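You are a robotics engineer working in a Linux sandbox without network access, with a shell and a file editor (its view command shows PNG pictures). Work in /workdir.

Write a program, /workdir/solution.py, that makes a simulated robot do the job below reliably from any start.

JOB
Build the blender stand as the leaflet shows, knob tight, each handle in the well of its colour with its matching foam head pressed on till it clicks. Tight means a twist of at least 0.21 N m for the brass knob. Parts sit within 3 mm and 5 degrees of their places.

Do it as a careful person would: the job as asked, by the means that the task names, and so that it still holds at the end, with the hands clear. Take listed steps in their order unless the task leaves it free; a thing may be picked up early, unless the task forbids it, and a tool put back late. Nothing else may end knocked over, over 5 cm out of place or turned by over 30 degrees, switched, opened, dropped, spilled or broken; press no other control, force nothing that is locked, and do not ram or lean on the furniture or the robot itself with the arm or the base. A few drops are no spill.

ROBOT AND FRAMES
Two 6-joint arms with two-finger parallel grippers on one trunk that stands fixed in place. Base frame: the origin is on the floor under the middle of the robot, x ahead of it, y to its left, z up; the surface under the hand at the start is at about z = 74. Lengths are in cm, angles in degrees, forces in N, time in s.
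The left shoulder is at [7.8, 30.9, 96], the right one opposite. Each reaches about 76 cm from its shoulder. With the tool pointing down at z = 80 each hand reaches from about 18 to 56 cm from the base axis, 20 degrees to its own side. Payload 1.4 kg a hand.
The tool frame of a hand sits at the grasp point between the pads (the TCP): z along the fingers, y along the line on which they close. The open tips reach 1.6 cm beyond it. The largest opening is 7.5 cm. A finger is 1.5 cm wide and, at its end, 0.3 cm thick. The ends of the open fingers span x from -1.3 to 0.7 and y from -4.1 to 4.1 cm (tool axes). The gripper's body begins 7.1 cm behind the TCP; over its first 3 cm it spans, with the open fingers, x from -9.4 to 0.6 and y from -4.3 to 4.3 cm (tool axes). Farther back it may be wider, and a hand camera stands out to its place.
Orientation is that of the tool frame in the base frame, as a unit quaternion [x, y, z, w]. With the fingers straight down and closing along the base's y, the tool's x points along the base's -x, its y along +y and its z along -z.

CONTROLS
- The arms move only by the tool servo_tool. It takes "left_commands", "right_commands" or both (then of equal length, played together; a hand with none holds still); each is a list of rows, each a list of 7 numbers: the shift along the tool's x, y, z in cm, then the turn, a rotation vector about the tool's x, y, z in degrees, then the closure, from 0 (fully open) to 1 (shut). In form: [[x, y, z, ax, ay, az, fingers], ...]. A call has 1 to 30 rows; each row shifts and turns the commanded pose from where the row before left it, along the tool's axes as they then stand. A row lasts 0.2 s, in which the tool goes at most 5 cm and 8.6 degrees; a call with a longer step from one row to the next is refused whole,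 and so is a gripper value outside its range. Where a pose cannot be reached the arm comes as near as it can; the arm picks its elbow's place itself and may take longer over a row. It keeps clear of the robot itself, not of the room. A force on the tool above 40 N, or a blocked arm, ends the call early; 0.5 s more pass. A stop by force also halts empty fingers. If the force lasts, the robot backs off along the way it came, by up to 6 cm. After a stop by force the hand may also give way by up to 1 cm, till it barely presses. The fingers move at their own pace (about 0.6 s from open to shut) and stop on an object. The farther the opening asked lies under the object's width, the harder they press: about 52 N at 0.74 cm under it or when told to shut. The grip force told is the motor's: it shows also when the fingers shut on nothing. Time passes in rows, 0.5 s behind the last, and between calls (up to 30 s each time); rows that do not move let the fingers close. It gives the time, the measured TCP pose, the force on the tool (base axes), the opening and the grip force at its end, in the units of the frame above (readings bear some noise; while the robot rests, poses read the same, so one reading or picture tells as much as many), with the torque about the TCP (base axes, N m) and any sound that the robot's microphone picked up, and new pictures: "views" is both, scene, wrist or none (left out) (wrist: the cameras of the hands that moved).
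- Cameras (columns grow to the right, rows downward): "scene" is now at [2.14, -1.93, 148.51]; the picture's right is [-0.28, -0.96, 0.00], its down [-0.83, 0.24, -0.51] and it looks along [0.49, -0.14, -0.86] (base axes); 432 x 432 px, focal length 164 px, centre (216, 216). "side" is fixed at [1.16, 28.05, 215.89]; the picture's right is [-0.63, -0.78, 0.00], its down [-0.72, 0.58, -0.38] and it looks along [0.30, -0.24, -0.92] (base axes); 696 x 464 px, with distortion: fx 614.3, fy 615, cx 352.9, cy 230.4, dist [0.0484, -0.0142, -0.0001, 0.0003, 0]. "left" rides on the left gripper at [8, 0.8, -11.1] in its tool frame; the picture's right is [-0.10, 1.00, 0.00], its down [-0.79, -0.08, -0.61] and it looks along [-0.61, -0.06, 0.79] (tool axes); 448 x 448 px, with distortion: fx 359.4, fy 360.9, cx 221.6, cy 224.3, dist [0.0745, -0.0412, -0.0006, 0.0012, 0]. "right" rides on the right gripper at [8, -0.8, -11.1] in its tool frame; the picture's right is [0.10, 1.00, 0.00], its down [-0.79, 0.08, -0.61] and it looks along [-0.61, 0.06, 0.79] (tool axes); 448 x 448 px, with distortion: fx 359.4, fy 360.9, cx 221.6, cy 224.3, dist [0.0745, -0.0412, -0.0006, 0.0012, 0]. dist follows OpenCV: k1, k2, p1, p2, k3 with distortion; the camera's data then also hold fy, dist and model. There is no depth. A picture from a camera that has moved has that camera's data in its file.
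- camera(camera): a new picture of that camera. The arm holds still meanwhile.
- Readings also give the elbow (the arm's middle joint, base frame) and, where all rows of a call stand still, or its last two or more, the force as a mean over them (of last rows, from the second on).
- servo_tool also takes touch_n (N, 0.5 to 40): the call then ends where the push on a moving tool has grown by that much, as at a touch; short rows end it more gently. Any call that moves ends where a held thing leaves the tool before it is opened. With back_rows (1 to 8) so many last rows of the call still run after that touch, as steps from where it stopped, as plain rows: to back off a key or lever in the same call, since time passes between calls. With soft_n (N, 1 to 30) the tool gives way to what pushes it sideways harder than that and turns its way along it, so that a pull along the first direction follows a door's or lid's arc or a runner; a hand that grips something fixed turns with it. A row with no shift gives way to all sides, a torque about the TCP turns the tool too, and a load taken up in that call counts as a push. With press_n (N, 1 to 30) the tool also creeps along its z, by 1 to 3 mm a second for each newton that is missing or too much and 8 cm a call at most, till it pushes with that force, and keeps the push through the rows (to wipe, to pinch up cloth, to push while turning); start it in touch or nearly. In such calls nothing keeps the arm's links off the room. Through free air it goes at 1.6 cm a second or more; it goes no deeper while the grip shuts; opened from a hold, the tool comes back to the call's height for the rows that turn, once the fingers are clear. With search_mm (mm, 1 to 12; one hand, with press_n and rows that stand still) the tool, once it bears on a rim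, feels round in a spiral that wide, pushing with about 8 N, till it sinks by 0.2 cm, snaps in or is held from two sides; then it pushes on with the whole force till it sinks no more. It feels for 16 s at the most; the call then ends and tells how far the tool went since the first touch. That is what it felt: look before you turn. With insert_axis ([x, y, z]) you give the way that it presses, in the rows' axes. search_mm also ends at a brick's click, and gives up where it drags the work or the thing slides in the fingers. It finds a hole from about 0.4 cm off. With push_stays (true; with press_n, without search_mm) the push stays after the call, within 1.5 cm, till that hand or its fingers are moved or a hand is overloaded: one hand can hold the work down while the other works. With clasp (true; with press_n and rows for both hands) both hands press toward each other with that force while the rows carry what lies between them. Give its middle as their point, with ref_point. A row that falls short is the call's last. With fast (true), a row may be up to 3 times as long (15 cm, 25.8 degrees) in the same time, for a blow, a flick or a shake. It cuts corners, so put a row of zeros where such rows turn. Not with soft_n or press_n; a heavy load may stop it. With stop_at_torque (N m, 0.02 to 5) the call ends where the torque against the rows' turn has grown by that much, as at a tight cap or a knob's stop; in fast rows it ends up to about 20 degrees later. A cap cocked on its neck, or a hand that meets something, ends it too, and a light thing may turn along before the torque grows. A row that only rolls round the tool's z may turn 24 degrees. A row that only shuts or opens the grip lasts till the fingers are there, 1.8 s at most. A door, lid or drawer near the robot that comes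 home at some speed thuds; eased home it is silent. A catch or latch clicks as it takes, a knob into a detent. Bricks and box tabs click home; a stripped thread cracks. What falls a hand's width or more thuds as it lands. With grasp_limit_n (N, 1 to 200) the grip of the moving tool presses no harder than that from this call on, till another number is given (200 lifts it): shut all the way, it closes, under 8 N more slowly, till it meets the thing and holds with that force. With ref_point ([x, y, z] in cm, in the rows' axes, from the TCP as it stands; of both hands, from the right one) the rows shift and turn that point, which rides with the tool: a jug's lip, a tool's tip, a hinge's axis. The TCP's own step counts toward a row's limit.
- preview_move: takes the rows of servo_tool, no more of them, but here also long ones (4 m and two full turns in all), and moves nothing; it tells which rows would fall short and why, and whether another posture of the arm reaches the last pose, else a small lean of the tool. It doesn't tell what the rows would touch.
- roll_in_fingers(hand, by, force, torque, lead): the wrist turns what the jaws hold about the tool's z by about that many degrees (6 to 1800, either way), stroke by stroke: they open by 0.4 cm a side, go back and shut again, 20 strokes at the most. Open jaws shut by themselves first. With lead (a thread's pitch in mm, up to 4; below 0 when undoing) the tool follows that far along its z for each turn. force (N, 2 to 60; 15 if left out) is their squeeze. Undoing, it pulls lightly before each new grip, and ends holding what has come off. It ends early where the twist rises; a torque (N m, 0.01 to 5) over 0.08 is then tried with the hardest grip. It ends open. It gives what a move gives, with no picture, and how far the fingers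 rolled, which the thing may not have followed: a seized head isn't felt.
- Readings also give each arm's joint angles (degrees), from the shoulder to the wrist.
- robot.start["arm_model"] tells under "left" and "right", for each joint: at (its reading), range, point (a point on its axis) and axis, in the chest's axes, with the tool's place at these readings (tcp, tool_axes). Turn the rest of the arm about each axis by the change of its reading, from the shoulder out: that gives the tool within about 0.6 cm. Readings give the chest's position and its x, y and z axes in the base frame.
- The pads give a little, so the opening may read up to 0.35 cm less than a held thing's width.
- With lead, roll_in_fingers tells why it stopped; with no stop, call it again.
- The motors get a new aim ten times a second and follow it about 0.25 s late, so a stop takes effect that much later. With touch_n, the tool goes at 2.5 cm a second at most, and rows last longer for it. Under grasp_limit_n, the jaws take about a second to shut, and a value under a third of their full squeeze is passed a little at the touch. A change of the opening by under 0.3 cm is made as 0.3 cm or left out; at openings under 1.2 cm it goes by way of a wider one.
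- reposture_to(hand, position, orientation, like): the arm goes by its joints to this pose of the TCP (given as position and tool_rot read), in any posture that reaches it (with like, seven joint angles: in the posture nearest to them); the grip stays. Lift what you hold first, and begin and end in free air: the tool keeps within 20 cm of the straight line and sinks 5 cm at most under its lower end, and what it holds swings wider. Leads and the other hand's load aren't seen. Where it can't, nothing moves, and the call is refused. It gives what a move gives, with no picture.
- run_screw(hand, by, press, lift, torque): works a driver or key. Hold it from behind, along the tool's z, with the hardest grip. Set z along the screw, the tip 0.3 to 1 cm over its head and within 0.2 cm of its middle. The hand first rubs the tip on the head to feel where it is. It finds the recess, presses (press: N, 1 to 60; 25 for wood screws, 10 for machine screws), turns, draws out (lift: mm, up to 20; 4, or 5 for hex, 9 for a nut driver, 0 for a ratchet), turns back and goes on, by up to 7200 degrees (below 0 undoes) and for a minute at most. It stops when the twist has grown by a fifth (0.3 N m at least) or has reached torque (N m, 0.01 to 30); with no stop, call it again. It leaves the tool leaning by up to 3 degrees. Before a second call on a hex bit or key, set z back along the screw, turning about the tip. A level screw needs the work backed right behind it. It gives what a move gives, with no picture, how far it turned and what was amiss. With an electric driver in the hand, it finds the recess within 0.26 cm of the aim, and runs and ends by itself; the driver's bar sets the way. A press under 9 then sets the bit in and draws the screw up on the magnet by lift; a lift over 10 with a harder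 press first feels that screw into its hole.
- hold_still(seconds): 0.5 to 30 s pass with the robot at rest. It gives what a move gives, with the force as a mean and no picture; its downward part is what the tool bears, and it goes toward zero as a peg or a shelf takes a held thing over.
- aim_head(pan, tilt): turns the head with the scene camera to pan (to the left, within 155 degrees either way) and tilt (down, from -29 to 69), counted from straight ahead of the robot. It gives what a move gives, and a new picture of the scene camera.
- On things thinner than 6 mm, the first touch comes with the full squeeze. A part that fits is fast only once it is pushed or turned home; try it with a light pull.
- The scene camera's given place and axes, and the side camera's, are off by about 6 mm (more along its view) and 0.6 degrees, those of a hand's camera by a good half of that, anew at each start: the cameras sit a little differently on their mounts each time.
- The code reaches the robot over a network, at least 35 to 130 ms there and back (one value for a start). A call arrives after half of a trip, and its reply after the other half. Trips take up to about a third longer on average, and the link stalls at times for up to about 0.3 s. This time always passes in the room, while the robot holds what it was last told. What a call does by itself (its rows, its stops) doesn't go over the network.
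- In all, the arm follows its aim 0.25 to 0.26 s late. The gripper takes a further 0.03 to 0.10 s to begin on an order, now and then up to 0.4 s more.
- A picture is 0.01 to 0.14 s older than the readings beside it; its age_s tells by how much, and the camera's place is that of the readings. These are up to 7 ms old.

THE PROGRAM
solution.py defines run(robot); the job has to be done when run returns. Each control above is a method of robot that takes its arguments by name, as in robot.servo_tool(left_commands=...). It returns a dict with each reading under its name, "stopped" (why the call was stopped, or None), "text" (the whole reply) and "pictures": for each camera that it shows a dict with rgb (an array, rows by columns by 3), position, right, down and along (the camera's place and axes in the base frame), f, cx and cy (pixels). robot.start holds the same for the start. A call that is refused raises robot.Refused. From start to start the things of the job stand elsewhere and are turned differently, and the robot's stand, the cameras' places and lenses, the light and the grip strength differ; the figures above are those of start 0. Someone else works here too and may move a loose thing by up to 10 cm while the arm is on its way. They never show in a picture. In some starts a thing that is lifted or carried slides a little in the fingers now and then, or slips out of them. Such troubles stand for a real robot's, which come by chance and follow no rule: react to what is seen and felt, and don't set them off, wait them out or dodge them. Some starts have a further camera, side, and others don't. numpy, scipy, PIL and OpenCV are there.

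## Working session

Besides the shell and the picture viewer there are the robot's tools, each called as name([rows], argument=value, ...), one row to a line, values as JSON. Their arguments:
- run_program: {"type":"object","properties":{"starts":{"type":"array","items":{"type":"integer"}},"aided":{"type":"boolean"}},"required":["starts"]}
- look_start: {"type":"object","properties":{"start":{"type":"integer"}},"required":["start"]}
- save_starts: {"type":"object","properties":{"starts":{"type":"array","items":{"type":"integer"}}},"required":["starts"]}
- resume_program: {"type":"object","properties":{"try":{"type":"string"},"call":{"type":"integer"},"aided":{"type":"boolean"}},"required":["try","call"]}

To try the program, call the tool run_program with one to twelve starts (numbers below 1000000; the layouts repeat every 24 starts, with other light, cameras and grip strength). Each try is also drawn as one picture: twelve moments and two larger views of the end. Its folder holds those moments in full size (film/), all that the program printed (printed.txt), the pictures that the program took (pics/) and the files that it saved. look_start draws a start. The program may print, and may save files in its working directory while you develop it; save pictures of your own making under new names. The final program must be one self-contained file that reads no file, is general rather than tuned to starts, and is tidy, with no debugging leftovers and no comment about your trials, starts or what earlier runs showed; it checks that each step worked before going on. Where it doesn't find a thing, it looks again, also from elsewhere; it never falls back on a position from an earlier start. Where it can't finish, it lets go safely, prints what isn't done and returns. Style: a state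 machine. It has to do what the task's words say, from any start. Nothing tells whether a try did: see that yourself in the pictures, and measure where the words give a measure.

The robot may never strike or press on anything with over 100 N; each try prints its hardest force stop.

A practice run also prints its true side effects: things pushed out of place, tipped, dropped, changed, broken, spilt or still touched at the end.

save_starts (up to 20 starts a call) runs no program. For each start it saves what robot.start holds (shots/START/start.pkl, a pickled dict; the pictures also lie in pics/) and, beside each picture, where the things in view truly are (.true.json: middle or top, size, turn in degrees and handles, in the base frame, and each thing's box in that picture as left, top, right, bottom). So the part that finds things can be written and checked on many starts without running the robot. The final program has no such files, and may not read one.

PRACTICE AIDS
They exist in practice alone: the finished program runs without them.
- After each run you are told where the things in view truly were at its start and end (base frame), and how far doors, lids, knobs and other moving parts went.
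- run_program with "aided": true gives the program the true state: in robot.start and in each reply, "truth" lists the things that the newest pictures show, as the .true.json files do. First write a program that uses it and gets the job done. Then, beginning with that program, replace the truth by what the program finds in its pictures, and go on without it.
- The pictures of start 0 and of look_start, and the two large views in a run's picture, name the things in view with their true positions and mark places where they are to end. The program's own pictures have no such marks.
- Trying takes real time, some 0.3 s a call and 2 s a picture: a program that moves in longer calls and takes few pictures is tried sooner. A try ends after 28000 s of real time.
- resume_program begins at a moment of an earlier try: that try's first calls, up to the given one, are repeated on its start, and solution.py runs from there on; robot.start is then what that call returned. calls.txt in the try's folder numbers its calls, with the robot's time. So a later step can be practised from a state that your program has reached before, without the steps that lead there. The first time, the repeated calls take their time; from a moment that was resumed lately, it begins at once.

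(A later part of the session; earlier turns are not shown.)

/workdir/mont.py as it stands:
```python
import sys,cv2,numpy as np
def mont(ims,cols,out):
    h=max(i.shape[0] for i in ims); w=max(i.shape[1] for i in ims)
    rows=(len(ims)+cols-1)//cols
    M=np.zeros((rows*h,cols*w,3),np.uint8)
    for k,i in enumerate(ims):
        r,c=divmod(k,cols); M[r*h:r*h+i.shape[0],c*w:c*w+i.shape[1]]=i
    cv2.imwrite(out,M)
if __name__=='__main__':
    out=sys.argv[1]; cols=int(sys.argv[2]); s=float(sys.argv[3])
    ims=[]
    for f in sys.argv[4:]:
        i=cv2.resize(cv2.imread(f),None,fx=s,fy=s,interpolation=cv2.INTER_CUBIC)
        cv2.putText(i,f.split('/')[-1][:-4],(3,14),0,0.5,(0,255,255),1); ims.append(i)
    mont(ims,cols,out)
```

```bash
cd /workdir; cat src/g_measure.py src/f_bench.py
```

```text
# ---------------------------------------------------------------------------------------------- measuring

UNANCHORED = 4.0  # pixels that a picture may be off if only the arm's joints tell where it was taken


def sights_of(bench, views, part):
    return [(view, view.hands + bench.hiders((part.name,))) for view in views]


def darkness(view, place, radii, height, order):
    """The pattern of dark spots that repeats so often round an axis: its phase is order times their angle."""
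    points = np.array([ring(radius, height, 96) for radius in radii])
    pixels = view.project(apply(place, points))
    shown = sample(view.free, pixels) > 0.99
    values = sample(view.mask("bright"), pixels)
    values = (values[shown].mean() - values) * shown if shown.any() else 0 * values
    return (values * np.exp(1j * order * np.arctan2(points[..., 1], points[..., 0]))).mean()


def keyed(bench, part, place, views):
    """An upright part's pose spun so that its x axis is square to its bore, or to the post if that fills the bore."""
    def pattern(radii, height, order):
        return sum(darkness(view, on_bore(view, part, place)[0], radii, height, order) * view.pose[2, 2] ** 4 for view in views)

    if bench.over_seat(part, place) and place[2, 3] < bench.plate[2, 3] + POST_TOP - 0.7:
        spin = heading(bench.plate[:3, 0]) - heading(place[:3, 0])
    else:
        spin = math.degrees(np.angle(-pattern((0.56, 0.6, 0.64), part.height, 4))) / 4
    if part.name == "disc":
        spin += wrap(math.degrees(np.angle(pattern((6.0, 6.2, 6.4), 0.6, 8))) / 8 - spin, 45)
    return place @ pose(rotation=about(Z, spin))


def measure(bench, views, part, rough):
    """Fits a loose part to close pictures from its rough pose."""
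    sights, shape, place = sights_of(bench, views, part), part.outline, rough
    for spans in ((8, 5, 3), (3, 2)):
        pivot = nudged(place, np.r_[part.height / 2 * Z, 0, 0, 0])
        place = (found := fit(sights, shape, place, pivot, [0.4, 0.4, 0.4, 12, 12, 0.01], spans, 1.0)).pose
    if part.reversible and place[2, 2] < 0:
        place = place @ pose(part.height * Z, about(X, 180))
    floor = bench.floor(place[:3, 3])
    if slope_of(place) < (2 if part.name == "disc" else 12) and abs(place[2, 3] - floor) < 0.7:
        upright = pose(np.r_[apply(place, part.height / 2 * Z)[:2], floor])
        standing = fit(sights, shape, upright, upright, [0.3, 0.3, 0.15, 0.05, 0.05, 0.01], (5, 3, 2), 1.0,
                       np.r_[(place[2, 3] - floor) * Z, 0, 0, 0])
        if standing.share > 0.9 * found.share:
            place, found = standing.pose, standing
    if part.square and slope_of(place) < 25:
        place = keyed(bench, part, place, views)
        place = fit(sights, part.shape, place, place, [0.05, 0.05, 0.03, 0.1, 0.1, 4], (2.5, 2), 1.0).pose
    return found._replace(pose=place)


def stand_in(bench, views, extra, whole=False):
    """The sights of the stand in some pictures, and its shape: the plate and what is keyed to its post, or the whole."""
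    stand, others = PLATE + POST, list(extra)
    for part in bench.parts.values():
        if part.seated and (part.square or whole):
            stand += part.shape.placed(inverse(bench.plate) @ part.pose)
        elif part.pose is not None:
            others.append((part.shape, part.pose))
    return [(view, view.hands + others) for view in views], stand


def follow_stand(bench, views, extra):
    """Notes it if some pictures show that the stand has slid or turned."""
    def seen_near(plate):
        sights, stand = stand_in(bench, views, extra)
        return refit(sights, stand, plate, plate, [0.5, 0.5, 0.01, 0.01, 0.01, 3], 2.5)

    for _ in range(3):
        found = seen_near(bench.plate)
        if found.share < 0.55:
            spots = [spot_plate(view, bench.plate[:2, 3] - 12, bench.plate[:2, 3] + 12) for view in views]
            others = [seen_near(plate) for plate, score in spots if score > 2]
            log("  stand sought", found.share, found.count, [score for _, score in spots], [[f.share, f.count, step_to(bench.plate, f.pose)] for f in others])  # dev
            found = max([found] + [other for other in others if other.share > 0.55], key=lambda option: option.count)
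        step = step_to(bench.plate, found.pose) * [1, 1, 0, 0, 0, 1]
        if found.share < 0.45 or found.spread[5, 5] > 0.4 ** 2 or np.hypot(*step[:2]) < 0.3 and abs(step[5]) < 1:
            return
        log("  stand moved", step, found.share, found.count)  # dev
        bench.move_stand(nudged(bench.plate, step))


def anchor(sight, shape, place, target, least):
    """Mends a camera's pose by a shape, if it sees so many points of it; gives the pixels that it may still be off."""
    found = refit([sight], shape, place, pose(target), [0.2, 0.2, 0.2, 0.4, 0.4, 0.5])
    if found.share < 0.35 or found.count < least:
        return UNANCHORED
    sight[0].pose = place @ inverse(found.pose) @ sight[0].pose
    return 0.1


def track(bench, views, part, start, pivot, sigma, reach, slack=0.05):
    """Fits a part near a pose. If too little of it is found there, its colour is sought within a wider reach."""
    sights, rng = sights_of(bench, views, part), np.random.default_rng(0)
    found = refit(sights, part.known_shape, start, pivot, sigma, slack)
    for _ in range(2 * (found.share < 0.72)):
        best = np.zeros(6)
        for scale, count in ((1, 1500), (0.4, 400), (0.2, 200)):
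            steps = best + scale * rng.uniform(-1, 1, (count, 6))
            places = pivot @ pose(steps[:, :3] * reach[:3], turn(steps[:, 3:] * reach[3:])) @ inverse(pivot) @ start
            scores = likeness(views, part, places[:, :3, 3], places[:, :3, 2]) - 0.05 * np.linalg.norm(steps, axis=1)
            best = steps[scores.argmax()]
        other = fit(sights, part.known_shape, start, pivot, np.maximum(np.divide(reach, 3), sigma), (8, 5, 3, 2), slack,
                    best * reach)
        log("  sought", step_to(start, other.pose), other.share, other.count, "was", found.share, found.count, scores.max())  # dev
        if other.share > 0.6 and other.count > 1.12 * found.count:
            found = other
    return found


def measure_held(bench, arm, views, sigma, slack=0.05):
    """Notes how a part lies in a hand; sigma is along the tool's axes, at the pads."""
    part, held = arm.load
    found = track(bench, views, part, arm.tool @ held, arm.tool @ pose(PAD), sigma, [1.6, 0.2, 1.6, 20, 40, 20], slack)
    if found.share < 0.4:
        show("held", views, part.shape, found.pose)  # dev
        raise Trouble(f"the {part.name} isn't in the hand as it should be")
    if not (part.square and part.keyed):  # its spin can't be seen
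        was = (arm.tool @ held)[:3, :3]
        found = found._replace(pose=pose(found.pose[:3, 3], swing(was[:, 2], found.pose[:3, 2]) @ was))
    arm.load = Load(part, inverse(arm.tool) @ found.pose)
    return found


def confirm(bench, views, slack, part):
    """Whether anchored pictures show a part in its seat."""
    loose = 0.15 if part.kind in ("handle", "head") else 0.03
    found = refit(sights_of(bench, views, part), part.shape, part.pose, pose(apply(part.pose, part.grip * Z)),
                  [loose, loose, 0.3, 10 * loose, 10 * loose, 2], slack)
    miss = apply(found.pose, part.height / 2 * Z) - apply(bench.seat(part), part.height / 2 * Z)
    log("check", part.name, miss, "slope", slope_of(found.pose), "yaw", wrap(heading(found.pose[:3, 0]) - heading(bench.plate[:3, 0]), 90), "share", found.share, found.count, "sz", found.spread[2, 2] ** 0.5, slack)  # dev
    show("check", views, part.shape, found.pose)  # dev
    if found.share < 0.45 or found.spread[2, 2] > 0.08 ** 2:
        return False
    if abs(miss[2]) > 0.28 or np.hypot(*miss[:2]) > 0.3 + 3 * loose or slope_of(found.pose) > 6:
        return False
    part.pose = found.pose if part.kind in ("disc", "handle", "head") else part.pose
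    return True


# ---------------------------------------------------------------------------------------------- the bench

MAP_LOW, MAP_HIGH, MAP_STEP = np.array([-30.0, -56.0]), np.array([30.0, 56.0]), 0.4
RACK_TOP, CLOTH_TOP, UNKNOWN_TOP = 77.0, 79.0, 86.0
RACK_HALF = np.array([1.6, 10.3])
RACK = Shape([block((*-RACK_HALF, MAT_TOP - RACK_TOP), (*RACK_HALF, 0))])
BAR_FRONT, BAR_TOP = 16.5, 85.5  # the robot's own front bar
BAR = Shape([block((0, -45, TABLE_TOP), (BAR_FRONT, 45, BAR_TOP))])


def layers(views, points, kind):
    """A mask at some points as each picture has it, and whether that picture shows them."""
    pixels = [view.project(points) for view in views]
    return (np.array([sample(view.mask(kind), p) for view, p in zip(views, pixels)]),
            np.array([sample(view.free, p) > 0.99 for view, p in zip(views, pixels)]))


def agreed(views, points, kind):
    values, shown = layers(views, points, kind)
    return (values * shown).sum(0) / (shown.sum(0) + 0.2)


class Bench:
    """What stands on the table. Its maps lie in the frame in which the plate was first seen."""

    def __init__(self, plate):
        self.frame, self.plate, self.parts = plate, plate, all_parts()
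        self.mat = np.array([[-22.0, -34.0], [12.0, 34.0]])
        self.leaflet = plate @ pose([13, 0, TABLE_TOP - PLATE_TOP], about(Y, 28))
        self.clutter, self.racks = [(UNKNOWN_TOP, np.zeros(self.level(0).shape[:2]))], []

    def seat(self, part):
        return self.plate @ pose(part.seat)

    def move_stand(self, plate):
        """The plate has slid on the mat, with all that is on it."""
        for part in self.parts.values():
            if part.pose is not None and self.over_seat(part, part.pose):
                part.pose = plate @ inverse(self.plate) @ part.pose
        self.plate = plate

    def level(self, height):
        return apply(self.frame, level_grid(MAP_LOW, MAP_HIGH, height - self.frame[2, 3], MAP_STEP))

    def local(self, points):
        return apply(inverse(self.frame), points)

    def within_mat(self, points):
        """How far inside the mat's edge points lie."""
        p = self.local(points)[..., :2]
        return np.minimum(p - self.mat[0], self.mat[1] - p).min(-1)

    def floor(self, points, reach=0.0):
        """The height of what is under some points, or within a reach of them: the stand, the mat or the table."""
        out = np.linalg.norm(np.asarray(points)[..., :2] - self.plate[:2, 3], axis=-1) - reach
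        return np.select([(out < 7.5) & self.parts["disc"].seated, out < 9.5, self.within_mat(points) > -reach],
                         [DISC_TOP, PLATE_TOP, MAT_TOP], TABLE_TOP)

    def over_seat(self, part, place):
        """Whether a part at a pose stands in or on its seat, though maybe not all the way down."""
        miss = apply(inverse(self.seat(part)), apply(place, part.height / 2 * Z))
        return np.hypot(*miss[:2]) < 0.9 and slope_of(place) < 15 and miss[2] > 0

    def find_mat(self, views):
        light = ramp(agreed(views, self.level(MAT_TOP), "bright"), 0.3, 0.55)
        middle = np.rint(-MAP_LOW / MAP_STEP).astype(int)
        self.mat = np.zeros((2, 2))
        for axis, band in enumerate((light[:, middle[1] - 65:middle[1] + 65].T, light[middle[0] - 40:middle[0] + 25])):
            rise = np.convolve(band.mean(0), [1, 2, 2, 0, -2, -2, -1], "same")[3:-3]
            places = MAP_LOW[axis] + MAP_STEP * (np.arange(len(rise)) + 3)
            self.mat[:, axis] = places[(rise * (places < -10.5)).argmin()], places[(rise * (places > 10.5)).argmax()]

    def find_leaflet(self, views):
        """The leaning sheet behind the mat is the plane on which the pictures agree about its drawings."""
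        across, up = np.meshgrid(np.arange(-36, 36, 0.4), np.arange(1, 17, 0.4))
        sheet = np.stack([0 * up, across, up], -1)

        def place(x):
            return self.frame @ pose([x[0], 0, TABLE_TOP - self.frame[2, 3]], about(Z, x[2]) @ about(Y, x[1]))

        def discord(x):
            values, shown = layers(views, apply(place(x), sheet[:, 50:-50]), "drawing")
            mean = (values * shown).sum(0) / np.maximum(shown.sum(0), 1)
            return ((values - mean) ** 2 * shown).sum() / max((values ** 2 * shown).sum(), 1e-6)

        x = min(([self.mat[1, 0] + gap, 28, yaw] for gap in range(1, 12) for yaw in (-8, 0, 8)), key=discord)
        x = minimize(discord, x, method="Nelder-Mead",
                     options={"initial_simplex": x + np.r_[np.zeros((1, 3)), np.diag([0.6, 3, 3])], "xatol": 0.1}).x
        drawn = (agreed(views, apply(place(x), sheet), "drawing") > 0.4).sum(0)
        spread = np.cumsum(drawn) / max(drawn.sum(), 1)
        ends = across[0, np.searchsorted(spread, [0.03, 0.97]).clip(0, len(spread) - 1)]
        self.leaflet = place(x) @ pose(ends.mean() * Y)

    def find_racks(self, views):
        """The two racks are the bars of wood that stand out most from the mat."""
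        points, self.racks = self.level(RACK_TOP), []
        wood = agreed(views, points - 0.2 * Z, "wood") * agreed(views, points - 0.2 * Z, "bright")
        fill = (cv2.blur(wood, (51, 7)) - cv2.blur(wood, (51, 21))) * (self.within_mat(points) > 2)
        while len(self.racks) < 2 and fill.max() > 0.08:
            row, column = np.unravel_index(fill.argmax(), fill.shape)
            self.racks.append((RACK, pose(points[row, column], self.frame[:3, :3])))
            log("rack", self.local(points[row, column]), fill.max())  # dev
            fill[max(row - 9, 0):row + 10] = 0

    def find_cloth(self, views):
        """The cloth is a wide patch of colour beside the mat that belongs to no part."""
        points = self.level(76.5)
        taken = (agreed(views, points, "drawing") > 0.6) & (self.within_mat(points) < 0)
        taken &= (self.local(points)[..., 0] > self.mat[0, 0]) & (self.to_leaflet(points) > 1)
        for x, y, radius, _ in self.columns():
            taken &= np.hypot(points[..., 0] - x, points[..., 1] - y) > radius + 0.8
        taken = cv2.morphologyEx(taken.astype(np.uint8), cv2.MORPH_CLOSE, np.ones((3, 3), np.uint8))
        taken = cv2.morphologyEx(taken, cv2.MORPH_OPEN, np.ones((13, 13), np.uint8))
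        self.clutter = [(CLOTH_TOP, cv2.distanceTransform(1 - taken, cv2.DIST_L2, 5) * MAP_STEP - 0.4)]

    def oddness(self, view):
        """How much each pixel is colourless, and yet unlike the mat or the table that should be seen there."""
        pixels = np.indices(view.size[::-1] // 4)[::-1].reshape(2, -1).T * 4 + 1.5
        inward = self.within_mat(view.on_level(pixels, MAT_TOP)).reshape(view.size[::-1] // 4)
        inward = cv2.resize(inward, view.free.shape[::-1])
        _, saturation, raw = view.hsv()
        value = cv2.morphologyEx(raw, cv2.MORPH_CLOSE, np.ones((3, 3), np.uint8))
        odd = np.zeros_like(value)
        for region in (inward > 0.4, inward < -0.8):
            region = region & (view.free > 0)
            if region.any():
                usual = cv2.medianBlur(np.where(region, value, np.median(value[region])).clip(1, 255).astype(np.uint8), 51)
                odd += region * ramp(abs(np.log((value + 50) / (usual + 50.0))), 0.05, 0.25)
        return as_bytes(odd * ramp(saturation * raw, 35, 20))

    def to_leaflet(self, points):
        p = apply(inverse(self.leaflet), points)
        outside = np.stack([-p[..., 0], abs(p[..., 1]) - 22, p[..., 2] - 31], -1)
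        return np.linalg.norm(np.maximum(outside, 0), axis=-1) + np.minimum(outside.max(-1), 0)

    def allow_for(self, part):
        """A part may lean on the leaflet, but can't lie within it."""
        self.leaflet = self.leaflet @ pose(np.clip(part.width / 2 - self.to_leaflet(part.middle), 0, 2) * X)

    def columns(self, skip=()):
        """Upright columns (x, y, radius, top) that cover the stand and the parts."""
        x, y, z = self.plate[:3, 3]
        out = [(x, y, 9.5, z)] + [(x, y, 0.7, z + 9.9), (x, y, 0.3, z + 11)] * ("post" not in skip)
        for part in self.parts.values():
            if part.pose is None or part.name in skip:
                continue
            slope = math.sqrt(max(1 - part.pose[2, 2] ** 2, 0))
            if part.name == "disc":
                rings = [(7.5, 0.6), (1.6, 2.4)]
            elif slope * part.height < 0.7:
                rings = [(part.radius, part.height if part.pose[2, 2] > 0 else 0)]
            else:
                rings = [(part.radius_at(h), h) for h in np.linspace(0.4, part.height - 0.6, math.ceil(part.height))]
            for radius, height in rings:
                x, y, z = apply(part.pose, height * Z)
                out.append((x, y, radius, z + radius * slope))
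        return np.array(out)

    def clearance(self, centres, radii, skip=(), floor=True):
        """For each set of balls the least room they have from everything on the table, seen from above."""
        room = self.to_leaflet(centres)
        if floor:
            height = centres[..., 2] - np.where(self.within_mat(centres) > -0.5, MAT_TOP, TABLE_TOP)
            room = np.minimum(room, height + np.maximum(radii / 2, 0.5))
        cells = np.clip((self.local(centres)[..., :2] - MAP_LOW) / MAP_STEP + 0.5, 0, (MAP_HIGH - MAP_LOW) / MAP_STEP - 1)
        things = [(field[cells[..., 0].astype(int), cells[..., 1].astype(int)], top) for top, field in self.clutter]
        things += [(from_edge(*np.moveaxis(abs(apply(inverse(place), centres)[..., :2]) - RACK_HALF, -1, 0)), RACK_TOP)
                   for _, place in self.racks]
        low, high = centres.reshape(-1, 3).min(0) - 7, centres.reshape(-1, 3).max(0) + 7
        things += [(np.hypot(centres[..., 0] - x, centres[..., 1] - y) - radius, top)
                   for x, y, radius, top in self.columns(skip)
                   if top > low[2] and low[0] - radius < x < high[0] + radius and low[1] - radius < y < high[1] + radius]
        for aside, top in things:
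            room = np.minimum(room, from_edge(aside, centres[..., 2] - top))
        return (room - radii).min(-1)

    def hiders(self, skip=()):
        return [(POST, self.plate)] * ("post" not in skip) + [(PLATE, self.plate), (BAR, pose())] + self.racks + [
            (part.shape, part.pose) for part in self.parts.values() if part.pose is not None and part.name not in skip]
```

```bash
cd /workdir; cat src/j_seat.py
```

```text
# ---------------------------------------------------------------------------------------------- putting a part in

FLEX = 0.022  # cm that the hand gives, unseen by the joints, for each newton
WELL_MOUTH = 0.7  # how high above its seat a handle stands if it misses its well
PITCH, TIGHT = 0.1, 0.35  # of the stud: cm a turn, and the twist in N m to which the knob is turned
PECKS = ((0, 0, 0), (0, 0, 0), (1, 0, 0), (-1, 0, 0), (0, 1, 2), (0, -1, -2), (0, 0, 0), (1.4, 1, -3), (-1.4, 1, 3),
         (1.4, -1, 3), (-1.4, -1, -3))  # where to try a mouth: ahead, to the left (in steps of PECK) and twisted
PECK = 0.12


class Fitter:
    """Guides the part in one hand into its place, while the other hand's camera looks on."""

    def __init__(self, scout, arm, place):
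        self.scout, self.rig, self.bench, self.arm = scout, scout.rig, scout.bench, arm
        self.part, self.aside, self.on_plate = arm.load.part, pose(), inverse(scout.bench.plate) @ place

    @property
    def place(self):
        return self.bench.plate @ self.on_plate

    def tool_for(self, rise):
        """The tool's pose that holds the part so high above its place."""
        return shifted(self.place @ self.aside, rise * Z) @ inverse(self.arm.load.pose)

    def rise(self):
        return (self.arm.tool @ self.arm.load.pose)[2, 3] - self.place[2, 3] + FLEX * max(self.arm.force[2] - 2, 0)

    def call_observer(self):
        """Brings the other hand's camera to look at the mouth of the place, across this hand's line of sight."""
        arm, part = self.arm, self.part
        observer, mouth = self.rig.other(arm), self.place[:3, 3] + part.entry * Z
        ahead = heading(mouth - (arm.tool @ arm.mount)[:3, 3])
        hiders = hand_shapes(self.tool_for(part.entry), arm.gap) + self.bench.hiders(("post", *part.mates))
        arm.claims = [arm.angles_for(self.tool_for(rise)) for rise in (-0.5, part.entry / 2, part.entry + 4)]
        try:
            viewpoint = self.scout.viewpoint(observer, mouth, 27, 68, across(ahead), hiders,
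                                             [mouth + 0.8 * Z, *(mouth + ring(1.2, 0.3, 4))])
        finally:
            arm.claims = []
        log("observer", wrap(heading(mouth - (viewpoint @ observer.mount)[:3, 3]) - ahead), (viewpoint @ observer.mount)[:3, 3] - mouth)  # dev
        self.scout.go(observer, viewpoint)

    def sight(self):
        """Looks at the held part and the stand, and notes how the part is held. Gives the part's fit."""
        arm, part, bench = self.arm, self.part, self.bench
        held, planned = (part.shape, arm.tool @ arm.load.pose), self.tool_for(0)
        views, slack = self.scout.anchored(self.rig.look(arm, self.rig.other(arm)), self.place[:3, 3] + part.entry * Z, [held])
        if part.kind == "handle":
            self.find_hole(views, slack, held)
        elif part.kind == "head":
            self.find_pin(views, slack, held)
        was = arm.tool @ arm.load.pose  # dev
        found = measure_held(bench, arm, views, [0.3, 0.3, 0.3, 1.5, 3, 1.5], slack)
        show("sight", views, part.shape, found.pose, bench.hiders())  # dev
        log("  sight: change", step_to(was, found.pose), "share", found.share, found.count, "at", step_to(self.place, found.pose), slack)  # dev
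        change = step_to(planned, self.tool_for(0))
        shift, angle = np.linalg.norm(change[:3]), np.linalg.norm(change[3:])
        cramped = angle > 3 and not np.isfinite(self.scout.planner.seat_costs(arm, part, self.tool_for(0)[None])[0])
        if shift > 1.8 or angle > 12 or cramped:
            raise Trouble(f"the {part.name} or the stand has shifted")
        return found

    def find_hole(self, views, slack, held):
        """A handle's place lies between its well and the hole in the disc, which has some play on the post."""
        bench, disc = self.bench, self.bench.parts["disc"]
        sights = [(view, hiders + [held]) for view, hiders in sights_of(bench, views, disc)]
        found = fit(sights, disc.shape, disc.pose, disc.pose, [0.03, 0.03, 0.03, 0.1, 0.1, 1], (5, 3, 2), slack)
        if found.share > 0.5:
            disc.pose = found.pose
        holes = apply(inverse(bench.plate) @ disc.pose, [well(colour) for colour in COLOURS])
        self.on_plate[:2, 3] = (self.part.seat + holes[cdist(holes, [self.part.seat]).argmin()])[:2] / 2

    def find_pin(self, views, slack, held):
        """A head's place is on its handle, which may lean a little in its well."""
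        bench, handle = self.bench, self.bench.parts[self.part.mates[0]]
        sights = [(view, hiders + [held]) for view, hiders in sights_of(bench, views, handle)]
        found = refit(sights, handle.shape, handle.pose, bench.seat(handle), [0.05, 0.05, 0.1, 1.5, 1.5, 0.01], slack)
        log("  handle", step_to(bench.seat(handle), found.pose)[:5], found.share, found.count)  # dev
        if found.share < 0.35:
            raise Trouble(f"the {handle.name} isn't seen in its well")
        handle.pose, top = found.pose, apply(found.pose, COLLAR_TOP * Z)
        self.on_plate[:3, 3] = np.minimum(apply(inverse(bench.plate), top), [np.inf, np.inf, self.part.seat[2] + 0.2])

    def lower(self, rise, step, limit=np.inf, learn=0.3):
        """Lowers the part in steps to a height above its place; tells whether it got there without pushing too hard."""
        arm, start, foot = self.arm, self.rise(), self.arm.load.pose[:3, 3]
        for height in np.linspace(start, rise, math.ceil(abs(start - rise) / step) + 1)[1:]:
            self.rig.steer(arm, self.tool_for(height), foot, 0)
            log("   to %.2f" % height, step_to(shifted(self.place, height * Z), arm.tool @ arm.load.pose), "F", arm.force, "T", arm.torque, "rise", self.rise())  # dev
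            if arm.force[2] > limit:
                return False
            if arm.force[2] < 4:
                arm.learn(self.tool_for(height), foot, learn)
        return True

    def touch_down(self):
        if self.lower(min(self.rise(), 1.2), 0.6, 14):
            self.lower(-0.9, 0.3, 6)

    def pecks(self, mouth):
        """Lifts the part clear of a mouth for one try after the other, each after a new look and a little aside."""
        ahead = about(Z, heading(self.place[:3, 3] - self.arm.kinematics.root) - heading(self.place[:3, 0]))
        for count, (x, y, twist) in enumerate(PECKS):
            self.aside = pose(ahead @ [x * PECK, y * PECK, 0], about(Z, twist * self.part.square))
            if count:
                log("  PECK", count)  # dev
                self.lower(mouth + 0.8, 0.6)
                self.sight()
            yield count
        raise Trouble(f"the {self.part.name} doesn't go into its place")

    def enter(self, mouth, depth, limit):
        """Takes the part from above a mouth to a depth in it."""
        for _ in self.pecks(mouth):
            if self.rise() > mouth - depth and self.lower(mouth + 0.3, 0.3, limit):
                self.lower(mouth - depth - 0.6, 0.25, limit)
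            if self.rise() < mouth - depth:
                break
        self.aside = pose(self.aside[:3, 3] / 2)

    def slide_on(self):
        """Takes a part with a square bore down the post."""
        self.enter(POST_TOP - self.part.seat[2], 0.7, 11)
        drop = self.part.drop(self.arm.tool[2, 2])
        self.lower(drop if drop else -0.3, 0.6, 12, 0.15)

    def sink(self):
        """Takes a handle through its hole in the disc and into its well."""
        self.enter(self.part.entry, 0.7, 7)
        self.lower(min(self.rise(), WELL_MOUTH + 0.7), 0.6, 9, 0.15)
        self.enter(WELL_MOUTH, 0.27, 7)
        self.lower(-0.5, 0.3, 6)

    def press_on(self):
        """Sets a head on its pin and presses it home."""
        arm, part = self.arm, self.part
        for count in self.pecks(part.entry):
            if self.lower(min(self.rise(), part.entry + 0.3), 0.3, 6):
                self.lower(-0.4, 0.2, 5)
            unloaded = arm.aim
            try:
                self.press(10 + count / 2)
                if count > 2 and not part.fast and arm.force[2] > 25:
                    seen = self.sight().pose
                    part.fast = (abs(step_to(self.place, seen)[:5]) < [0.25, 0.25, 0.15, 6, 6]).all()
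            finally:
                self.rig.play(arm, arm.spread([arm.aim, unloaded], 0.4, 2))
            if part.fast:
                return

    def press(self, gentle):
        """Presses a head till it clicks. It would tip over on the pin's end, so there the push stays gentle."""
        arm, base, checked = self.arm, self.arm.aim, False
        for force in range(4, 52, 4):
            if self.part.fast or arm.force[2] > 30 or arm.force[2] > gentle and self.rise() > 0.45 and not checked:
                return
            if arm.force[2] > gentle + 2 and not checked:
                checked = True
                if self.looks_off():
                    return
            self.rig.play(arm, [base + arm.push(force, arm.angles)])
            log("   press", force, step_to(self.place, arm.tool @ arm.load.pose), "F", arm.force, "gap", arm.gap, "rise", self.rise())  # dev

    def looks_off(self):
        """Whether a head under a push is seen to bear on the end of its pin. If the pictures don't tell, its height does."""
        felt = self.rise()
        try:
            found = self.sight()
        except Trouble:
            return felt > 0.2
        miss = step_to(self.place, found.pose)
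        return miss[2] > 0.4 or np.hypot(*miss[:2]) > 0.2 if found.count > 20 else felt > 0.2


class Turner:
    """Turns the knob on its stud, stroke by stroke."""

    def __init__(self, rig, planner, arm, tool):
        self.rig, self.arm, self.part = rig, arm, planner.bench.parts["knob"]
        self.axis, self.tool, self.yaw, self.turned = planner.bench.seat(self.part)[:3, 3], tool, 0.0, 0.0
        self.drags = [0.1]  # the twist that the joints' friction feigns
        yaws = np.arange(-60.0, 61, 5)
        tools = self.tools(yaws)
        free = planner.hold_costs(arm, tools, self.part.width + RELEASE_ROOM, 0, ("knob", *self.part.mates)) < 7
        blocked = np.r_[-65, yaws[~free & (yaws != 0)], 65]
        self.end, self.start = blocked[blocked < 0].max() + 5, blocked[blocked > 0].min() - 5
        log("  turner", self.start, self.end)  # dev
        if self.start - self.end < 10:
            raise Trouble("no room to turn the knob")

    def tools(self, yaws):
        return pose(self.axis - self.turned / 360 * PITCH * Z, about(Z, yaws)) @ pose(-self.axis) @ self.tool

    def twist(self):
        """The torque about the stud against the hand's turn."""
        return (self.arm.torque + np.cross((self.arm.tool[:3, 3] - self.axis) / 100, self.arm.force))[2]

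    def swing(self, yaw, step, force=0, **options):
        """Turns the hand about the stud. Pressing down with a force keeps the stand from turning along."""
        arm, yaws = self.arm, np.linspace(self.yaw, yaw, math.ceil(abs(yaw - self.yaw) / step) + 2)[1:]
        knots = arm.spread([arm.angles, *arm.kinematics.solve(self.tools(yaws))[0]], 1.0, step)
        aims = [aim + arm.push(force, angles) for aim, angles in zip([arm.aim] + arm.aims_for(knots[1:]), knots)]
        try:
            if force:
                self.rig.play(arm, aims[:1], 0)
            self.rig.play(arm, aims[1:], **options)
        finally:
            self.yaw = turn_of(arm.tool[:3, :3] @ self.tool[:3, :3].T)[2]

    def regrip(self, force):
        self.rig.play(self.arm, self.arm.aims_for(self.arm.angles_for(self.tools(self.yaw))[None]), 0)
        self.rig.grip(self.arm, self.part.width + RELEASE_ROOM, rows=1)
        self.swing(self.start, 7)
        self.arm.learn(self.tools(self.start), PAD, 0.3)
        self.rig.steer(self.arm, self.tools(self.start))
        self.rig.grip(self.arm, 0, force, rows=1)
        if not self.part.fills(self.arm.gap):
            raise Trouble("the fingers missed the knob")

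    def stroke(self):
        """Turns on till the stroke ends; tells whether the twist has grown before that."""
        start, stopped = self.yaw, False
        try:
            self.swing(self.end, 6, 12, stop_at_torque=0.16)
            self.drags.append(self.twist())
        except Stopped as stop:
            if "torque" not in str(stop):
                raise
            stopped = True
        self.turned += start - self.yaw
        self.part.fast = self.part.fast or self.turned > 180
        log("  stroke", self.turned, stopped, "twist", self.twist(), "F", self.arm.force, "miss", step_to(self.tools(self.yaw), self.arm.tool), "gap", self.arm.gap)  # dev
        return stopped

    def wring(self):
        """Turns on by small steps while pressing hard; tells whether the knob has got tight."""
        arm, press, drag, twists = self.arm, self.arm.push(26, self.arm.angles), max(np.median(self.drags), 0.1), [0]
        self.rig.play(arm, [arm.aim + press * share for share in (0.4, 0.7, 1)])
        for yaw in np.arange(self.yaw, max(self.end, self.yaw - 26), -0.7):
            aim, = arm.aims_for(arm.angles_for(self.tools(yaw))[None])
            self.rig.play(arm, [aim + press])
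            twists.append(self.twist() - drag)
            if min(twists[-2:]) > TIGHT:
                break
        log("  wring", twists, "drag", drag, "F", arm.force, "turned", self.yaw - turn_of(arm.tool[:3, :3] @ self.tool[:3, :3].T)[2], "miss", step_to(self.tools(yaw), arm.tool))  # dev
        self.rig.play(arm, [aim + press / 2, aim])
        self.yaw = yaw
        return min(twists[-2:]) > TIGHT or np.median(twists[-9:]) > 0.8 * TIGHT

    def tighten(self):
        """Runs the knob down with a light grip, and makes it tight with the hardest."""
        self.rig.grip(self.arm, 0, LIGHT_GRIP, rows=1)
        for _ in range(math.ceil(9 * 360 / (self.start - self.end)) + 8):
            if self.stroke():
                self.regrip(FULL_GRIP)
                if self.wring():
                    return
            self.regrip(LIGHT_GRIP)
        raise Trouble("the knob doesn't get tight")
```

```bash
cd /workdir; cat src/g_find.py; cat dev/pp.py; ls runs/030_start304 runs/030_start304/pics | head -40; cat runs/030_start304/printed.txt
```

```text
# ---------------------------------------------------------------------------------------------- finding the parts

SURE = 0.72  # a likeness that leaves no doubt


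def dot(a, b):
    return (a * b).sum(-1, keepdims=True)


def rim_of(part, feet, axes, sight, side):
    """Points round the outline of a part at each of many poses, and the outward directions there."""
    angles = np.radians(np.arange(15, 360, 30))[:, None]
    outward = np.cos(angles) * side + np.sin(angles) * np.cross(sight, side)
    radial = unit(outward - dot(outward, axes) * axes)
    corner = (dot(outward, axes) * part.profile[:, 1] + dot(outward, radial) * part.profile[:, 0]).argmax(-1)
    rim = feet + axes * part.profile[corner, 1:2] + radial * part.profile[corner, :1]
    walls = part.stations[(part.stations[:, 2] > 0.9) & (part.stations[:, 0] > part.radius / 3)]
    for sign in (1, -1):
        rim = np.concatenate([rim, feet + axes * walls[:, 1:2] + sign * side * walls[:, :1]], 1)
        outward = np.concatenate([outward, sign * side + 0 * walls[:, :1]], 1)
    return rim, outward


def likeness_in(view, part, feet, axes):
    """How well a picture shows a part at each of many poses, and how much of it is in view there.

    A coloured part has to fill its outline and no more. The white one is told by its edges and its shading.
    """
    feet, axes, white = feet[:, None], axes[:, None], part.material == "white"
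    sight = unit(feet + axes * part.height / 2 - view.eye)
    side = unit(np.cross(axes, sight) + 1e-6)
    rim, outward = rim_of(part, feet, axes, sight, side)
    gap = 0.2 if white else 0.25 + part.radius / 30
    outside = view.project(rim + gap * outward)
    shown = sample(view.free, outside)
    count = 12 if white else 6
    r, z, across, along, area, coloured = np.repeat(part.stations, count, 0).T[..., None]
    angles = np.tile(np.arange(0.5, count) * 2 * np.pi / count, len(part.stations))[:, None]
    radial = np.cos(angles) * side + np.sin(angles) * np.cross(axes, side)
    normals, pixels = radial * across + axes * along, view.project(feet + axes * z + radial * r * (1 if white else 0.85))
    weight = (np.maximum(-dot(normals, sight), 0) * area)[..., 0] * sample(view.free, pixels)

    def mean(values, weights=weight):
        return (values * weights).sum(1) / (weights.sum(1) + 1e-6)

    mask = view.mask(part.material)
    if white:
        value = view.mask("value")
        step = np.log((sample(value, view.project(rim - gap * outward)) + 0.08) / (sample(value, outside) + 0.08))
        seen, lit = 255 * sample(value, pixels), (0.6 + 0.4 * normals[..., 2]) * coloured[:, 0]
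        bright, seen, lit = mean(seen), seen - mean(seen)[:, None], lit - mean(lit)[:, None]
        shading = mean(seen * lit) / np.sqrt((mean(seen ** 2) + (0.08 * bright) ** 2) * mean(lit ** 2) + 1e-6)
        score = (0.6 * shading + 0.5 * mean(np.tanh(abs(step) / 0.15), shown)) * mean(sample(mask, pixels))
        return score * ramp(bright, 50, 80), shown.mean(1)
    seen = sample(mask, pixels)
    behind_wood = sample(view.mask("wood"), pixels) * (1 - seen) * (part.kind == "handle")
    body = mean(1 - abs(seen - coloured[:, 0]), weight * (1 - 0.75 * behind_wood)) * ramp(mean(seen), 0, 0.2)
    return body * (1 - mean(sample(mask, outside), shown)), shown.mean(1)


def likeness(views, part, feet, axes):
    """The same over several pictures; a near one counts more."""
    total, weights = 0, 1e-3
    for view in views:
        score, shown = likeness_in(view, part, feet, axes)
        weight = ramp(shown, 0.4, 1) * 30 / np.linalg.norm(feet - view.eye, axis=1)
        total, weights = total + score * weight, weights + weight
    return total / (weights + 0.12)


def on_bore(view, part, place):
    """A part's pose shifted onto the mouth of its bore in a picture, and how dark that is against all of its rim."""
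    height = part.height * (apply(inverse(place), view.eye)[2] > 0)
    shifts = level_grid((-0.5, -0.5), (0.51, 0.51), 0, 0.05).reshape(-1, 1, 3)
    light = np.array([sample(view.mask("bright"), view.project(apply(place, ring(radius, height, 16) + shifts)))
                      for radius in (0.3, 0.5, 0.72, 0.9)])
    best = (light[2:] - light[:2]).sum((0, 2)).argmax()
    return place @ pose(shifts[best, 0]), 1 - light[0, best].mean() / (np.sort(light[2:, best].max(0))[1] + 1e-6)


def bore_seen(views, part, place):
    """Whether some pictures show the mouth of a part's bore."""
    middle = apply(place, part.height / 2 * Z)
    darks = [on_bore(view, part, place)[1] for view in views if abs(unit(view.eye - middle) @ place[:3, 2]) > 0.5]
    log("  bore", darks)  # dev
    return max(darks, default=0) > 0.15


def best_views(views, point, count):
    """The nearest pictures that show a point."""
    showing = [view for view in views if sample(view.free, view.project(point[None])) > 0.99]
    return sorted(showing, key=lambda view: np.linalg.norm(view.eye - point))[:count]


def seeds(bench, views, part, near=None):
    """Small spots where the pictures agree on a part's material, just above the table or at its top if it stands."""
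    spots = []
    for height in (0.9, part.height - 0.8) if part.height > 3 else (0.9,):
        points = bench.level(0)
        points[..., 2] = np.maximum(bench.floor(points), MAT_TOP) + height
        allowed = (bench.local(points)[..., 0] > bench.mat[0, 0] - 5) & (bench.to_leaflet(points) > -0.5)
        if near is not None:
            allowed &= np.linalg.norm(points[..., :2] - near[:2], axis=-1) < 14
        field = agreed(views, points, "odd" if part.material == "white" else part.material)
        size, wide = max(0.5, part.radius / 2) / MAP_STEP, 2 * round((part.radius + 2) / MAP_STEP) + 1
        field = cv2.morphologyEx(field, cv2.MORPH_TOPHAT, cv2.getStructuringElement(cv2.MORPH_ELLIPSE, (wide, wide)))
        field = (cv2.GaussianBlur(field, (0, 0), size) - 0.8 * cv2.GaussianBlur(field, (0, 0), 3.5 * size)) * allowed
        peaks = (field >= cv2.dilate(field, np.ones((7, 7)))) & (field > 0.04)
        spots += list(points[peaks][np.argsort(-field[peaks])[:12 if part.material in ("white", "wood") else 6]])
    return spots


def rest(bench, part, middles, axes):
    """The feet of a part that rests on what is under given middles."""
    feet = middles - axes * part.height / 2
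    feet[:, 2] = bench.floor(middles) + part.depth(axes)
    return feet


def polish(bench, views, part, foot, axis, spread):
    """A random search near a pose: spread gives its steps along the table, upward, and of the axis."""
    rng = np.random.default_rng(0)
    middle = foot + axis * part.height / 2
    for scale in (1, 0.7, 0.45, 0.3):
        noise = rng.normal(size=(120, 6)) * np.array(spread)[[0, 0, 1, 2, 2, 2]] * scale
        noise[0] = 0
        middles, axes = middle + noise[:, :3], unit(axis + noise[:, 3:])
        feet = middles - axes * part.height / 2
        feet[:, 2] = np.maximum(feet[:, 2], bench.floor(middles, -1.5) + part.depth(axes) - 0.15)
        feet[:, 2] = np.minimum(feet[:, 2], bench.floor(middles, 1.5) + part.depth(axes) + 0.15)
        scores = likeness(views, part, feet, axes)
        best = scores.argmax()
        middle, axis = feet[best] + axes[best] * part.height / 2, axes[best]
    return scores[best], feet[best], axis


def search_at(bench, views, part, seed, slopes):
    """The likeliest pose of a part through a spot, with its axis at one of some slopes from upright."""
    views = best_views(views, seed, 5)
    axes = np.vstack([about(Z, np.arange(0, 360, 20 if 0 < slope < 180 else 360)) @ about(Y, slope) @ Z
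                      for slope in slopes])
    offsets = level_grid((-0.8, -0.8), (0.9, 0.9), 0, 0.4 if len(axes) < 5 else 0.8).reshape(-1, 3)
    slides = np.arange(-3, 3.1, 1.5) if part.height > 6 and len(axes) > 5 else np.zeros(1)
    a, o, s = np.indices((len(axes), len(offsets), len(slides))).reshape(3, -1)
    feet = rest(bench, part, seed + offsets[o] + axes[a] * slides[s, None], axes[a])
    scores = likeness(views, part, feet, axes[a]) + np.zeros(len(a))
    best = scores.argmax()
    if scores[best] < 0.25:
        return scores[best], feet[best], axes[a[best]]
    return polish(bench, views, part, feet[best], axes[a[best]], (0.3, 0.25, 0.15 * (len(axes) > 1)))


def slopes_of(part):
    """The slopes from upright at which a part may come to rest."""
    return [] if part.name == "disc" else [45, 90] if part.reversible or part.height > 6 else [45, 90, 135, 180]


def search(bench, views, part, near=None):
    """The likeliest poses of a part in some pictures, as (score, pose), the best first."""
    def weighed(found, doubt):
        _, foot, axis = found
        place, middle = pose(foot, swing(Z, axis)), foot + axis * part.height / 2
        score = np.sum(likeness(best_views(views, middle, 6), part, foot[None], axis[None]))
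        room = bench.clearance(middle[None, None], min(part.radius, 0.6), (part.name,), False)
        return score - doubt - 0.3 * (room[0] < -0.3), place

    spots = seeds(bench, views, part, near)
    found = [weighed(search_at(bench, views, part, seed, [0]), 0) for seed in spots]
    if slopes_of(part) and max([score for score, _ in found] + [0]) < SURE:
        found += [weighed(search_at(bench, views, part, seed, slopes_of(part)), 0.04) for seed in spots
                  if seed[2] < bench.floor(seed) + 2]
    return sorted(found, key=lambda option: -option[0])


def unexplained(bench, views, part):
    """The pictures without the other things that might hide a part or pass for it."""
    others = [(other.shape, other.pose) for other in bench.parts.values() if other is not part
              and other.pose is not None and part.material in (other.material, "white")]
    if part.material != "white":
        field = [(FIELDS[part.material], bench.plate)] if part.material in FIELDS and not bench.parts["disc"].seated else []
        return [view.without(others + field) for view in views]
    clean = [view.without(others + bench.racks + [(PLATE, bench.plate), (POST, bench.plate)]) for view in views]
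    for view, whole in zip(clean, views):
        view.masks["odd"], disc = bench.oddness(view), bench.parts["disc"]
        if disc.seated:  # white shows well on its wood
            face = whole.without([(POST, bench.plate)]).free & ~whole.without([(DISC, disc.pose)]).free
            view.free, view.masks["odd"] = view.free | face, np.where(face, view.mask("white"), view.masks["odd"])
    return clean


def take_stock(bench, views):
    """Maps the table and finds all parts on it: first the tall ones and those that leave no doubt."""
    bench.find_mat(views)
    bench.find_leaflet(views)
    bench.find_racks(views)
    bench.clutter = []
    parts = sorted(bench.parts.values(), key=lambda part: (part.name == "sleeve", -max(part.height, 2 * part.radius)))
    for least in (SURE, 0.2):
        for part in parts:
            if part.pose is None:
                found = search(bench, unexplained(bench, views, part), part)
                if found and found[0][0] > least:
                    part.pose = found[0][1]
                    log("found", part.name, found[0][0], part.middle, slope_of(part.pose))  # dev
            if part.name in ("disc", "spacer"):
                bench.find_cloth(views)
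"""pp.py RUN first last [cols]: the program's pictures by the run's call numbers"""
import sys,glob,os,cv2; sys.path.insert(0,'/workdir')
from mont import mont
run='/workdir/runs/'+sys.argv[1]; a,b=int(sys.argv[2]),int(sys.argv[3]); ims=[]
for f in sorted(glob.glob(run+'/pics/*.png'),key=lambda f:(int(os.path.basename(f).split('_')[0]),f)):
    n=int(os.path.basename(f).split('_')[0])
    if a<=n<=b:
        im=cv2.resize(cv2.imread(f),(340,340)); im=(255*(im/255.)**0.7).astype('uint8'); cv2.putText(im,os.path.basename(f)[:-4],(3,16),0,.6,(0,0,255),2); ims.append(im)
print(len(ims)); mont(ims[:20],5,'/workdir/v/show.png')
runs/030_start304:
calls.txt
film
film.png
pics
printed.txt
solution.py

runs/030_start304/pics:
000_left.json
000_left.png
000_right.json
000_right.png
000_scene.json
000_scene.png
000_side.json
000_side.png
006_scene.json
006_scene.png
008_left.json
008_left.png
011_left.json
011_left.png
013_left.json
013_left.png
016_left.json
016_left.png
018_left.json
018_left.png
021_left.json
021_left.png
023_left.json
023_left.png
026_left.json
026_left.png
028_left.json
028_left.png
030_left.json
030_left.png
033_left.json
Trouble: no way to take the orange head.
Trouble: the left arm was stopped (stopped in row 3 (left hand): the arm was blocked (hand on something outside); the commanded pose is now the measured one).
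Trouble: no way to take the orange head.
Trouble: no way to take the orange head.
Trouble: no way to take the orange head.
Trouble: no way to take the orange head.
Trouble: no way to take the orange head.
Trouble: no way to take the orange head.
Not done: orange head.
```

```bash
cd /workdir; ls runs/030_start304/pics | grep png | tr '\n' ' ' | cut -c1-2500; echo; head -c 1500 runs/030_start304/calls.txt; echo; cut -c1-160 runs/030_start304/calls.txt | sed -n 55,180p
```

```text
000_left.png 000_right.png 000_scene.png 000_side.png 006_scene.png 008_left.png 011_left.png 013_left.png 016_left.png 018_left.png 021_left.png 023_left.png 026_left.png 028_left.png 030_left.png 033_left.png 035_left.png 039_right.png 042_right.png 044_right.png 047_right.png 049_right.png 052_right.png 054_right.png 057_right.png 059_right.png 061_right.png 064_right.png 066_right.png 069_right.png 071_right.png 075_right.png 094_right.png 096_right.png 098_right.png 1000_left.png 1000_right.png 1003_left.png 1003_right.png 100_right.png 1027_left.png 1027_right.png 1030_left.png 1032_left.png 1035_left.png 103_right.png 1043_left.png 1049_left.png 1049_right.png 1053_left.png 1053_right.png 1077_left.png 1077_right.png 107_right.png 1080_left.png 1082_left.png 1085_left.png 1093_left.png 1098_left.png 1098_right.png 1103_left.png 1103_right.png 1127_left.png 1127_right.png 1130_right.png 1132_right.png 1137_left.png 1145_left.png 1151_left.png 1151_right.png 1154_left.png 1154_right.png 1164_left.png 1164_right.png 1167_left.png 1167_right.png 1178_left.png 1178_right.png 1181_left.png 1181_right.png 1193_left.png 1193_right.png 1204_left.png 1204_right.png 1213_left.png 1231_left.png 1233_left.png 1235_left.png 1238_left.png 1246_left.png 124_right.png 1251_left.png 1251_right.png 1256_left.png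 1256_right.png 1269_left.png 1269_right.png 1273_right.png 1275_right.png 1279_left.png 127_right.png 1287_left.png 1294_left.png 1294_right.png 1299_left.png 1299_right.png 129_right.png 1313_left.png 1313_right.png 1316_right.png 1318_right.png 131_right.png 1322_left.png 1331_left.png 1336_left.png 1336_right.png 133_right.png 1340_left.png 1340_right.png 1350_left.png 1350_right.png 1363_left.png 1363_right.png 1366_right.png 1368_right.png 1372_left.png 137_right.png 1380_left.png 1387_left.png 1387_right.png 1392_left.png 1392_right.png 1405_left.png 1405_right.png 1408_right.png 1410_right.png 1415_left.png 1424_left.png 1430_left.png 1430_right.png 1434_left.png 1434_right.png 1445_left.png 1445_right.png 1448_left.png 1451_left.png 1453_left.png 1456_right.png 1458_right.png 1463_left.png 1471_left.png 1476_left.png 1476_right.png 1481_left.png 1481_right.png 1493_left.png 1493_right.png 1496_left.png 1498_left.png 1501_left.png 1509_left.png 1516_left.png 1516_right.png 1519_left.png 1519_right.png 1532_left.png 1532_right.png 1535_left.png 1537_left.png 1539_left.png 1541_left.png 1543_left.png 1545_left.png 1547_left.png 1549_left.png 154_right.png

1 0.8 s reposture_to
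2 3.0 s servo_tool
3 3.8 s reposture_to
4 7.2 s servo_tool
5 8.3 s aim_head
6 11.5 s servo_tool
7 12.4 s servo_tool
8 14.6 s servo_tool
9 15.4 s servo_tool
10 17.1 s servo_tool
11 17.9 s servo_tool
12 19.8 s servo_tool
13 20.6 s servo_tool
14 22.6 s servo_tool
15 23.4 s servo_tool
16 25.5 s servo_tool
17 26.3 s servo_tool
18 28.8 s servo_tool
19 29.6 s servo_tool
20 31.7 s servo_tool
21 32.5 s servo_tool
22 33.9 s servo_tool
23 34.7 s servo_tool
24 36.6 s servo_tool
25 37.4 s servo_tool
26 39.4 s servo_tool
27 40.2 s servo_tool
28 41.5 s servo_tool
29 42.3 s servo_tool
30 46.4 s servo_tool
31 50.1 s servo_tool
32 51.0 s servo_tool
33 53.0 s servo_tool
34 53.9 s servo_tool
35 55.6 s servo_tool
36 56.4 s servo_tool
37 58.1 s servo_tool
38 58.9 s servo_tool
39 60.9 s servo_tool
40 61.7 s servo_tool
41 63.4 s servo_tool
42 64.2 s servo_tool
43 66.5 s servo_tool
44 67.3 s servo_tool
45 69.2 s servo_tool
46 70.0 s servo_tool
47 71.4 s servo_tool
48 72.2 s servo_tool
49 74.1 s servo_tool
50 75.0 s servo_tool
51 76.9 s servo_tool
52 77.7 s servo_tool
53 79.0 s servo_tool
54 79.8 s servo_tool
55 111.0 s servo_tool
56 111.9 s servo_tool
57 113.8 s servo_tool
58 114.8 s servo_tool
59 119.2 s servo_tool
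60 124.6 s servo_tool
61 125.4 s servo_tool
62 127.0 s servo_tool
63 128.4 s servo_tool
64 129.8 s servo_tool
65 131.2 s servo_tool
66 132.4 s servo_tool
67 133.7 s servo_tool
68 134.9 s servo_tool
69 136.1 s servo_tool
70 137.3 s servo_tool
71 138.6 s servo_tool
72 1
55 111.0 s servo_tool
56 111.9 s servo_tool
57 113.8 s servo_tool
58 114.8 s servo_tool
59 119.2 s servo_tool
60 124.6 s servo_tool
61 125.4 s servo_tool
62 127.0 s servo_tool
63 128.4 s servo_tool
64 129.8 s servo_tool
65 131.2 s servo_tool
66 132.4 s servo_tool
67 133.7 s servo_tool
68 134.9 s servo_tool
69 136.1 s servo_tool
70 137.3 s servo_tool
71 138.6 s servo_tool
72 142.0 s servo_tool
73 143.8 s servo_tool
74 146.4 s servo_tool
75 151.0 s servo_tool
76 151.8 s servo_tool
77 153.3 s servo_tool
78 154.1 s servo_tool
79 156.1 s servo_tool
80 156.9 s servo_tool
81 158.9 s servo_tool
82 159.7 s servo_tool
83 161.7 s servo_tool
84 162.5 s servo_tool
85 167.3 s servo_tool
86 172.8 s servo_tool
87 173.7 s servo_tool
88 175.4 s servo_tool
89 176.8 s servo_tool
90 178.2 s servo_tool
91 179.7 s servo_tool
92 180.9 s servo_tool
93 182.1 s servo_tool
94 183.3 s servo_tool
95 184.6 s servo_tool
96 185.8 s servo_tool
97 187.0 s servo_tool
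98 190.4 s servo_tool
99 192.2 s servo_tool
100 194.7 s servo_tool
101 200.0 s servo_tool
102 200.8 s servo_tool
103 202.3 s servo_tool
104 203.2 s servo_tool
105 204.5 s servo_tool
106 205.3 s servo_tool
107 207.4 s servo_tool
108 208.2 s servo_tool
109 210.2 s servo_tool
110 211.0 s servo_tool
111 215.9 s servo_tool
112 220.4 s servo_tool
113 221.3 s servo_tool
114 222.9 s servo_tool
115 224.3 s servo_tool
116 225.7 s servo_tool
117 226.9 s servo_tool
118 228.2 s servo_tool
119 229.4 s servo_tool
120 230.6 s servo_tool
121 231.8 s servo_tool
122 233.1 s servo_tool
123 234.3 s servo_tool
124 237.7 s servo_tool
125 239.5 s servo_tool
126 242.2 s servo_tool
127 247.8 s servo_tool
128 248.6 s servo_tool
129 250.4 s servo_tool
130 251.2 s servo_tool
131 252.6 s servo_tool
132 253.4 s servo_tool
133 255.5 s servo_tool
134 256.3 s servo_tool
135 258.3 s servo_tool
136 259.1 s servo_tool
137 264.4 s servo_tool
138 269.0 s servo_tool
139 269.8 s servo_tool
140 271.6 s servo_tool
141 273.1 s servo_tool
142 274.5 s servo_tool
143 275.9 s servo_tool
144 277.1 s servo_tool
145 278.3 s servo_tool
146 279.6 s servo_tool
147 280.8 s servo_tool
148 282.0 s servo_tool
149 283.2 s servo_tool
150 286.6 s servo_tool
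151 288.5 s servo_tool
152 291.1 s servo_tool
153 296.7 s servo_tool
154 297.5 s servo_tool
155 299.2 s servo_tool
156 300.1 s servo_tool
157 301.6 s servo_tool
158 302.5 s servo_tool
159 306.8 s servo_tool
160 312.1 s servo_tool
161 312.9 s servo_tool
162 315.1 s servo_tool
163 315.9 s servo_tool
164 320.1 s servo_tool
165 320.9 s servo_tool
166 323.2 s servo_tool
167 324.1 s servo_tool
168 329.3 s servo_tool
169 330.2 s servo_tool
170 332.3 s servo_tool
171 333.1 s servo_tool
172 334.8 s servo_tool
173 335.6 s servo_tool
174 337.4 s servo_tool
175 338.2 s servo_tool
176 340.1 s servo_tool
177 340.9 s servo_tool
178 343.1 s servo_tool
179 343.9 s servo_tool
180 346.6 s servo_tool
```

```bash
cd /workdir; python3 dev/pp.py 030_start304 68 215
```

```text
35
```

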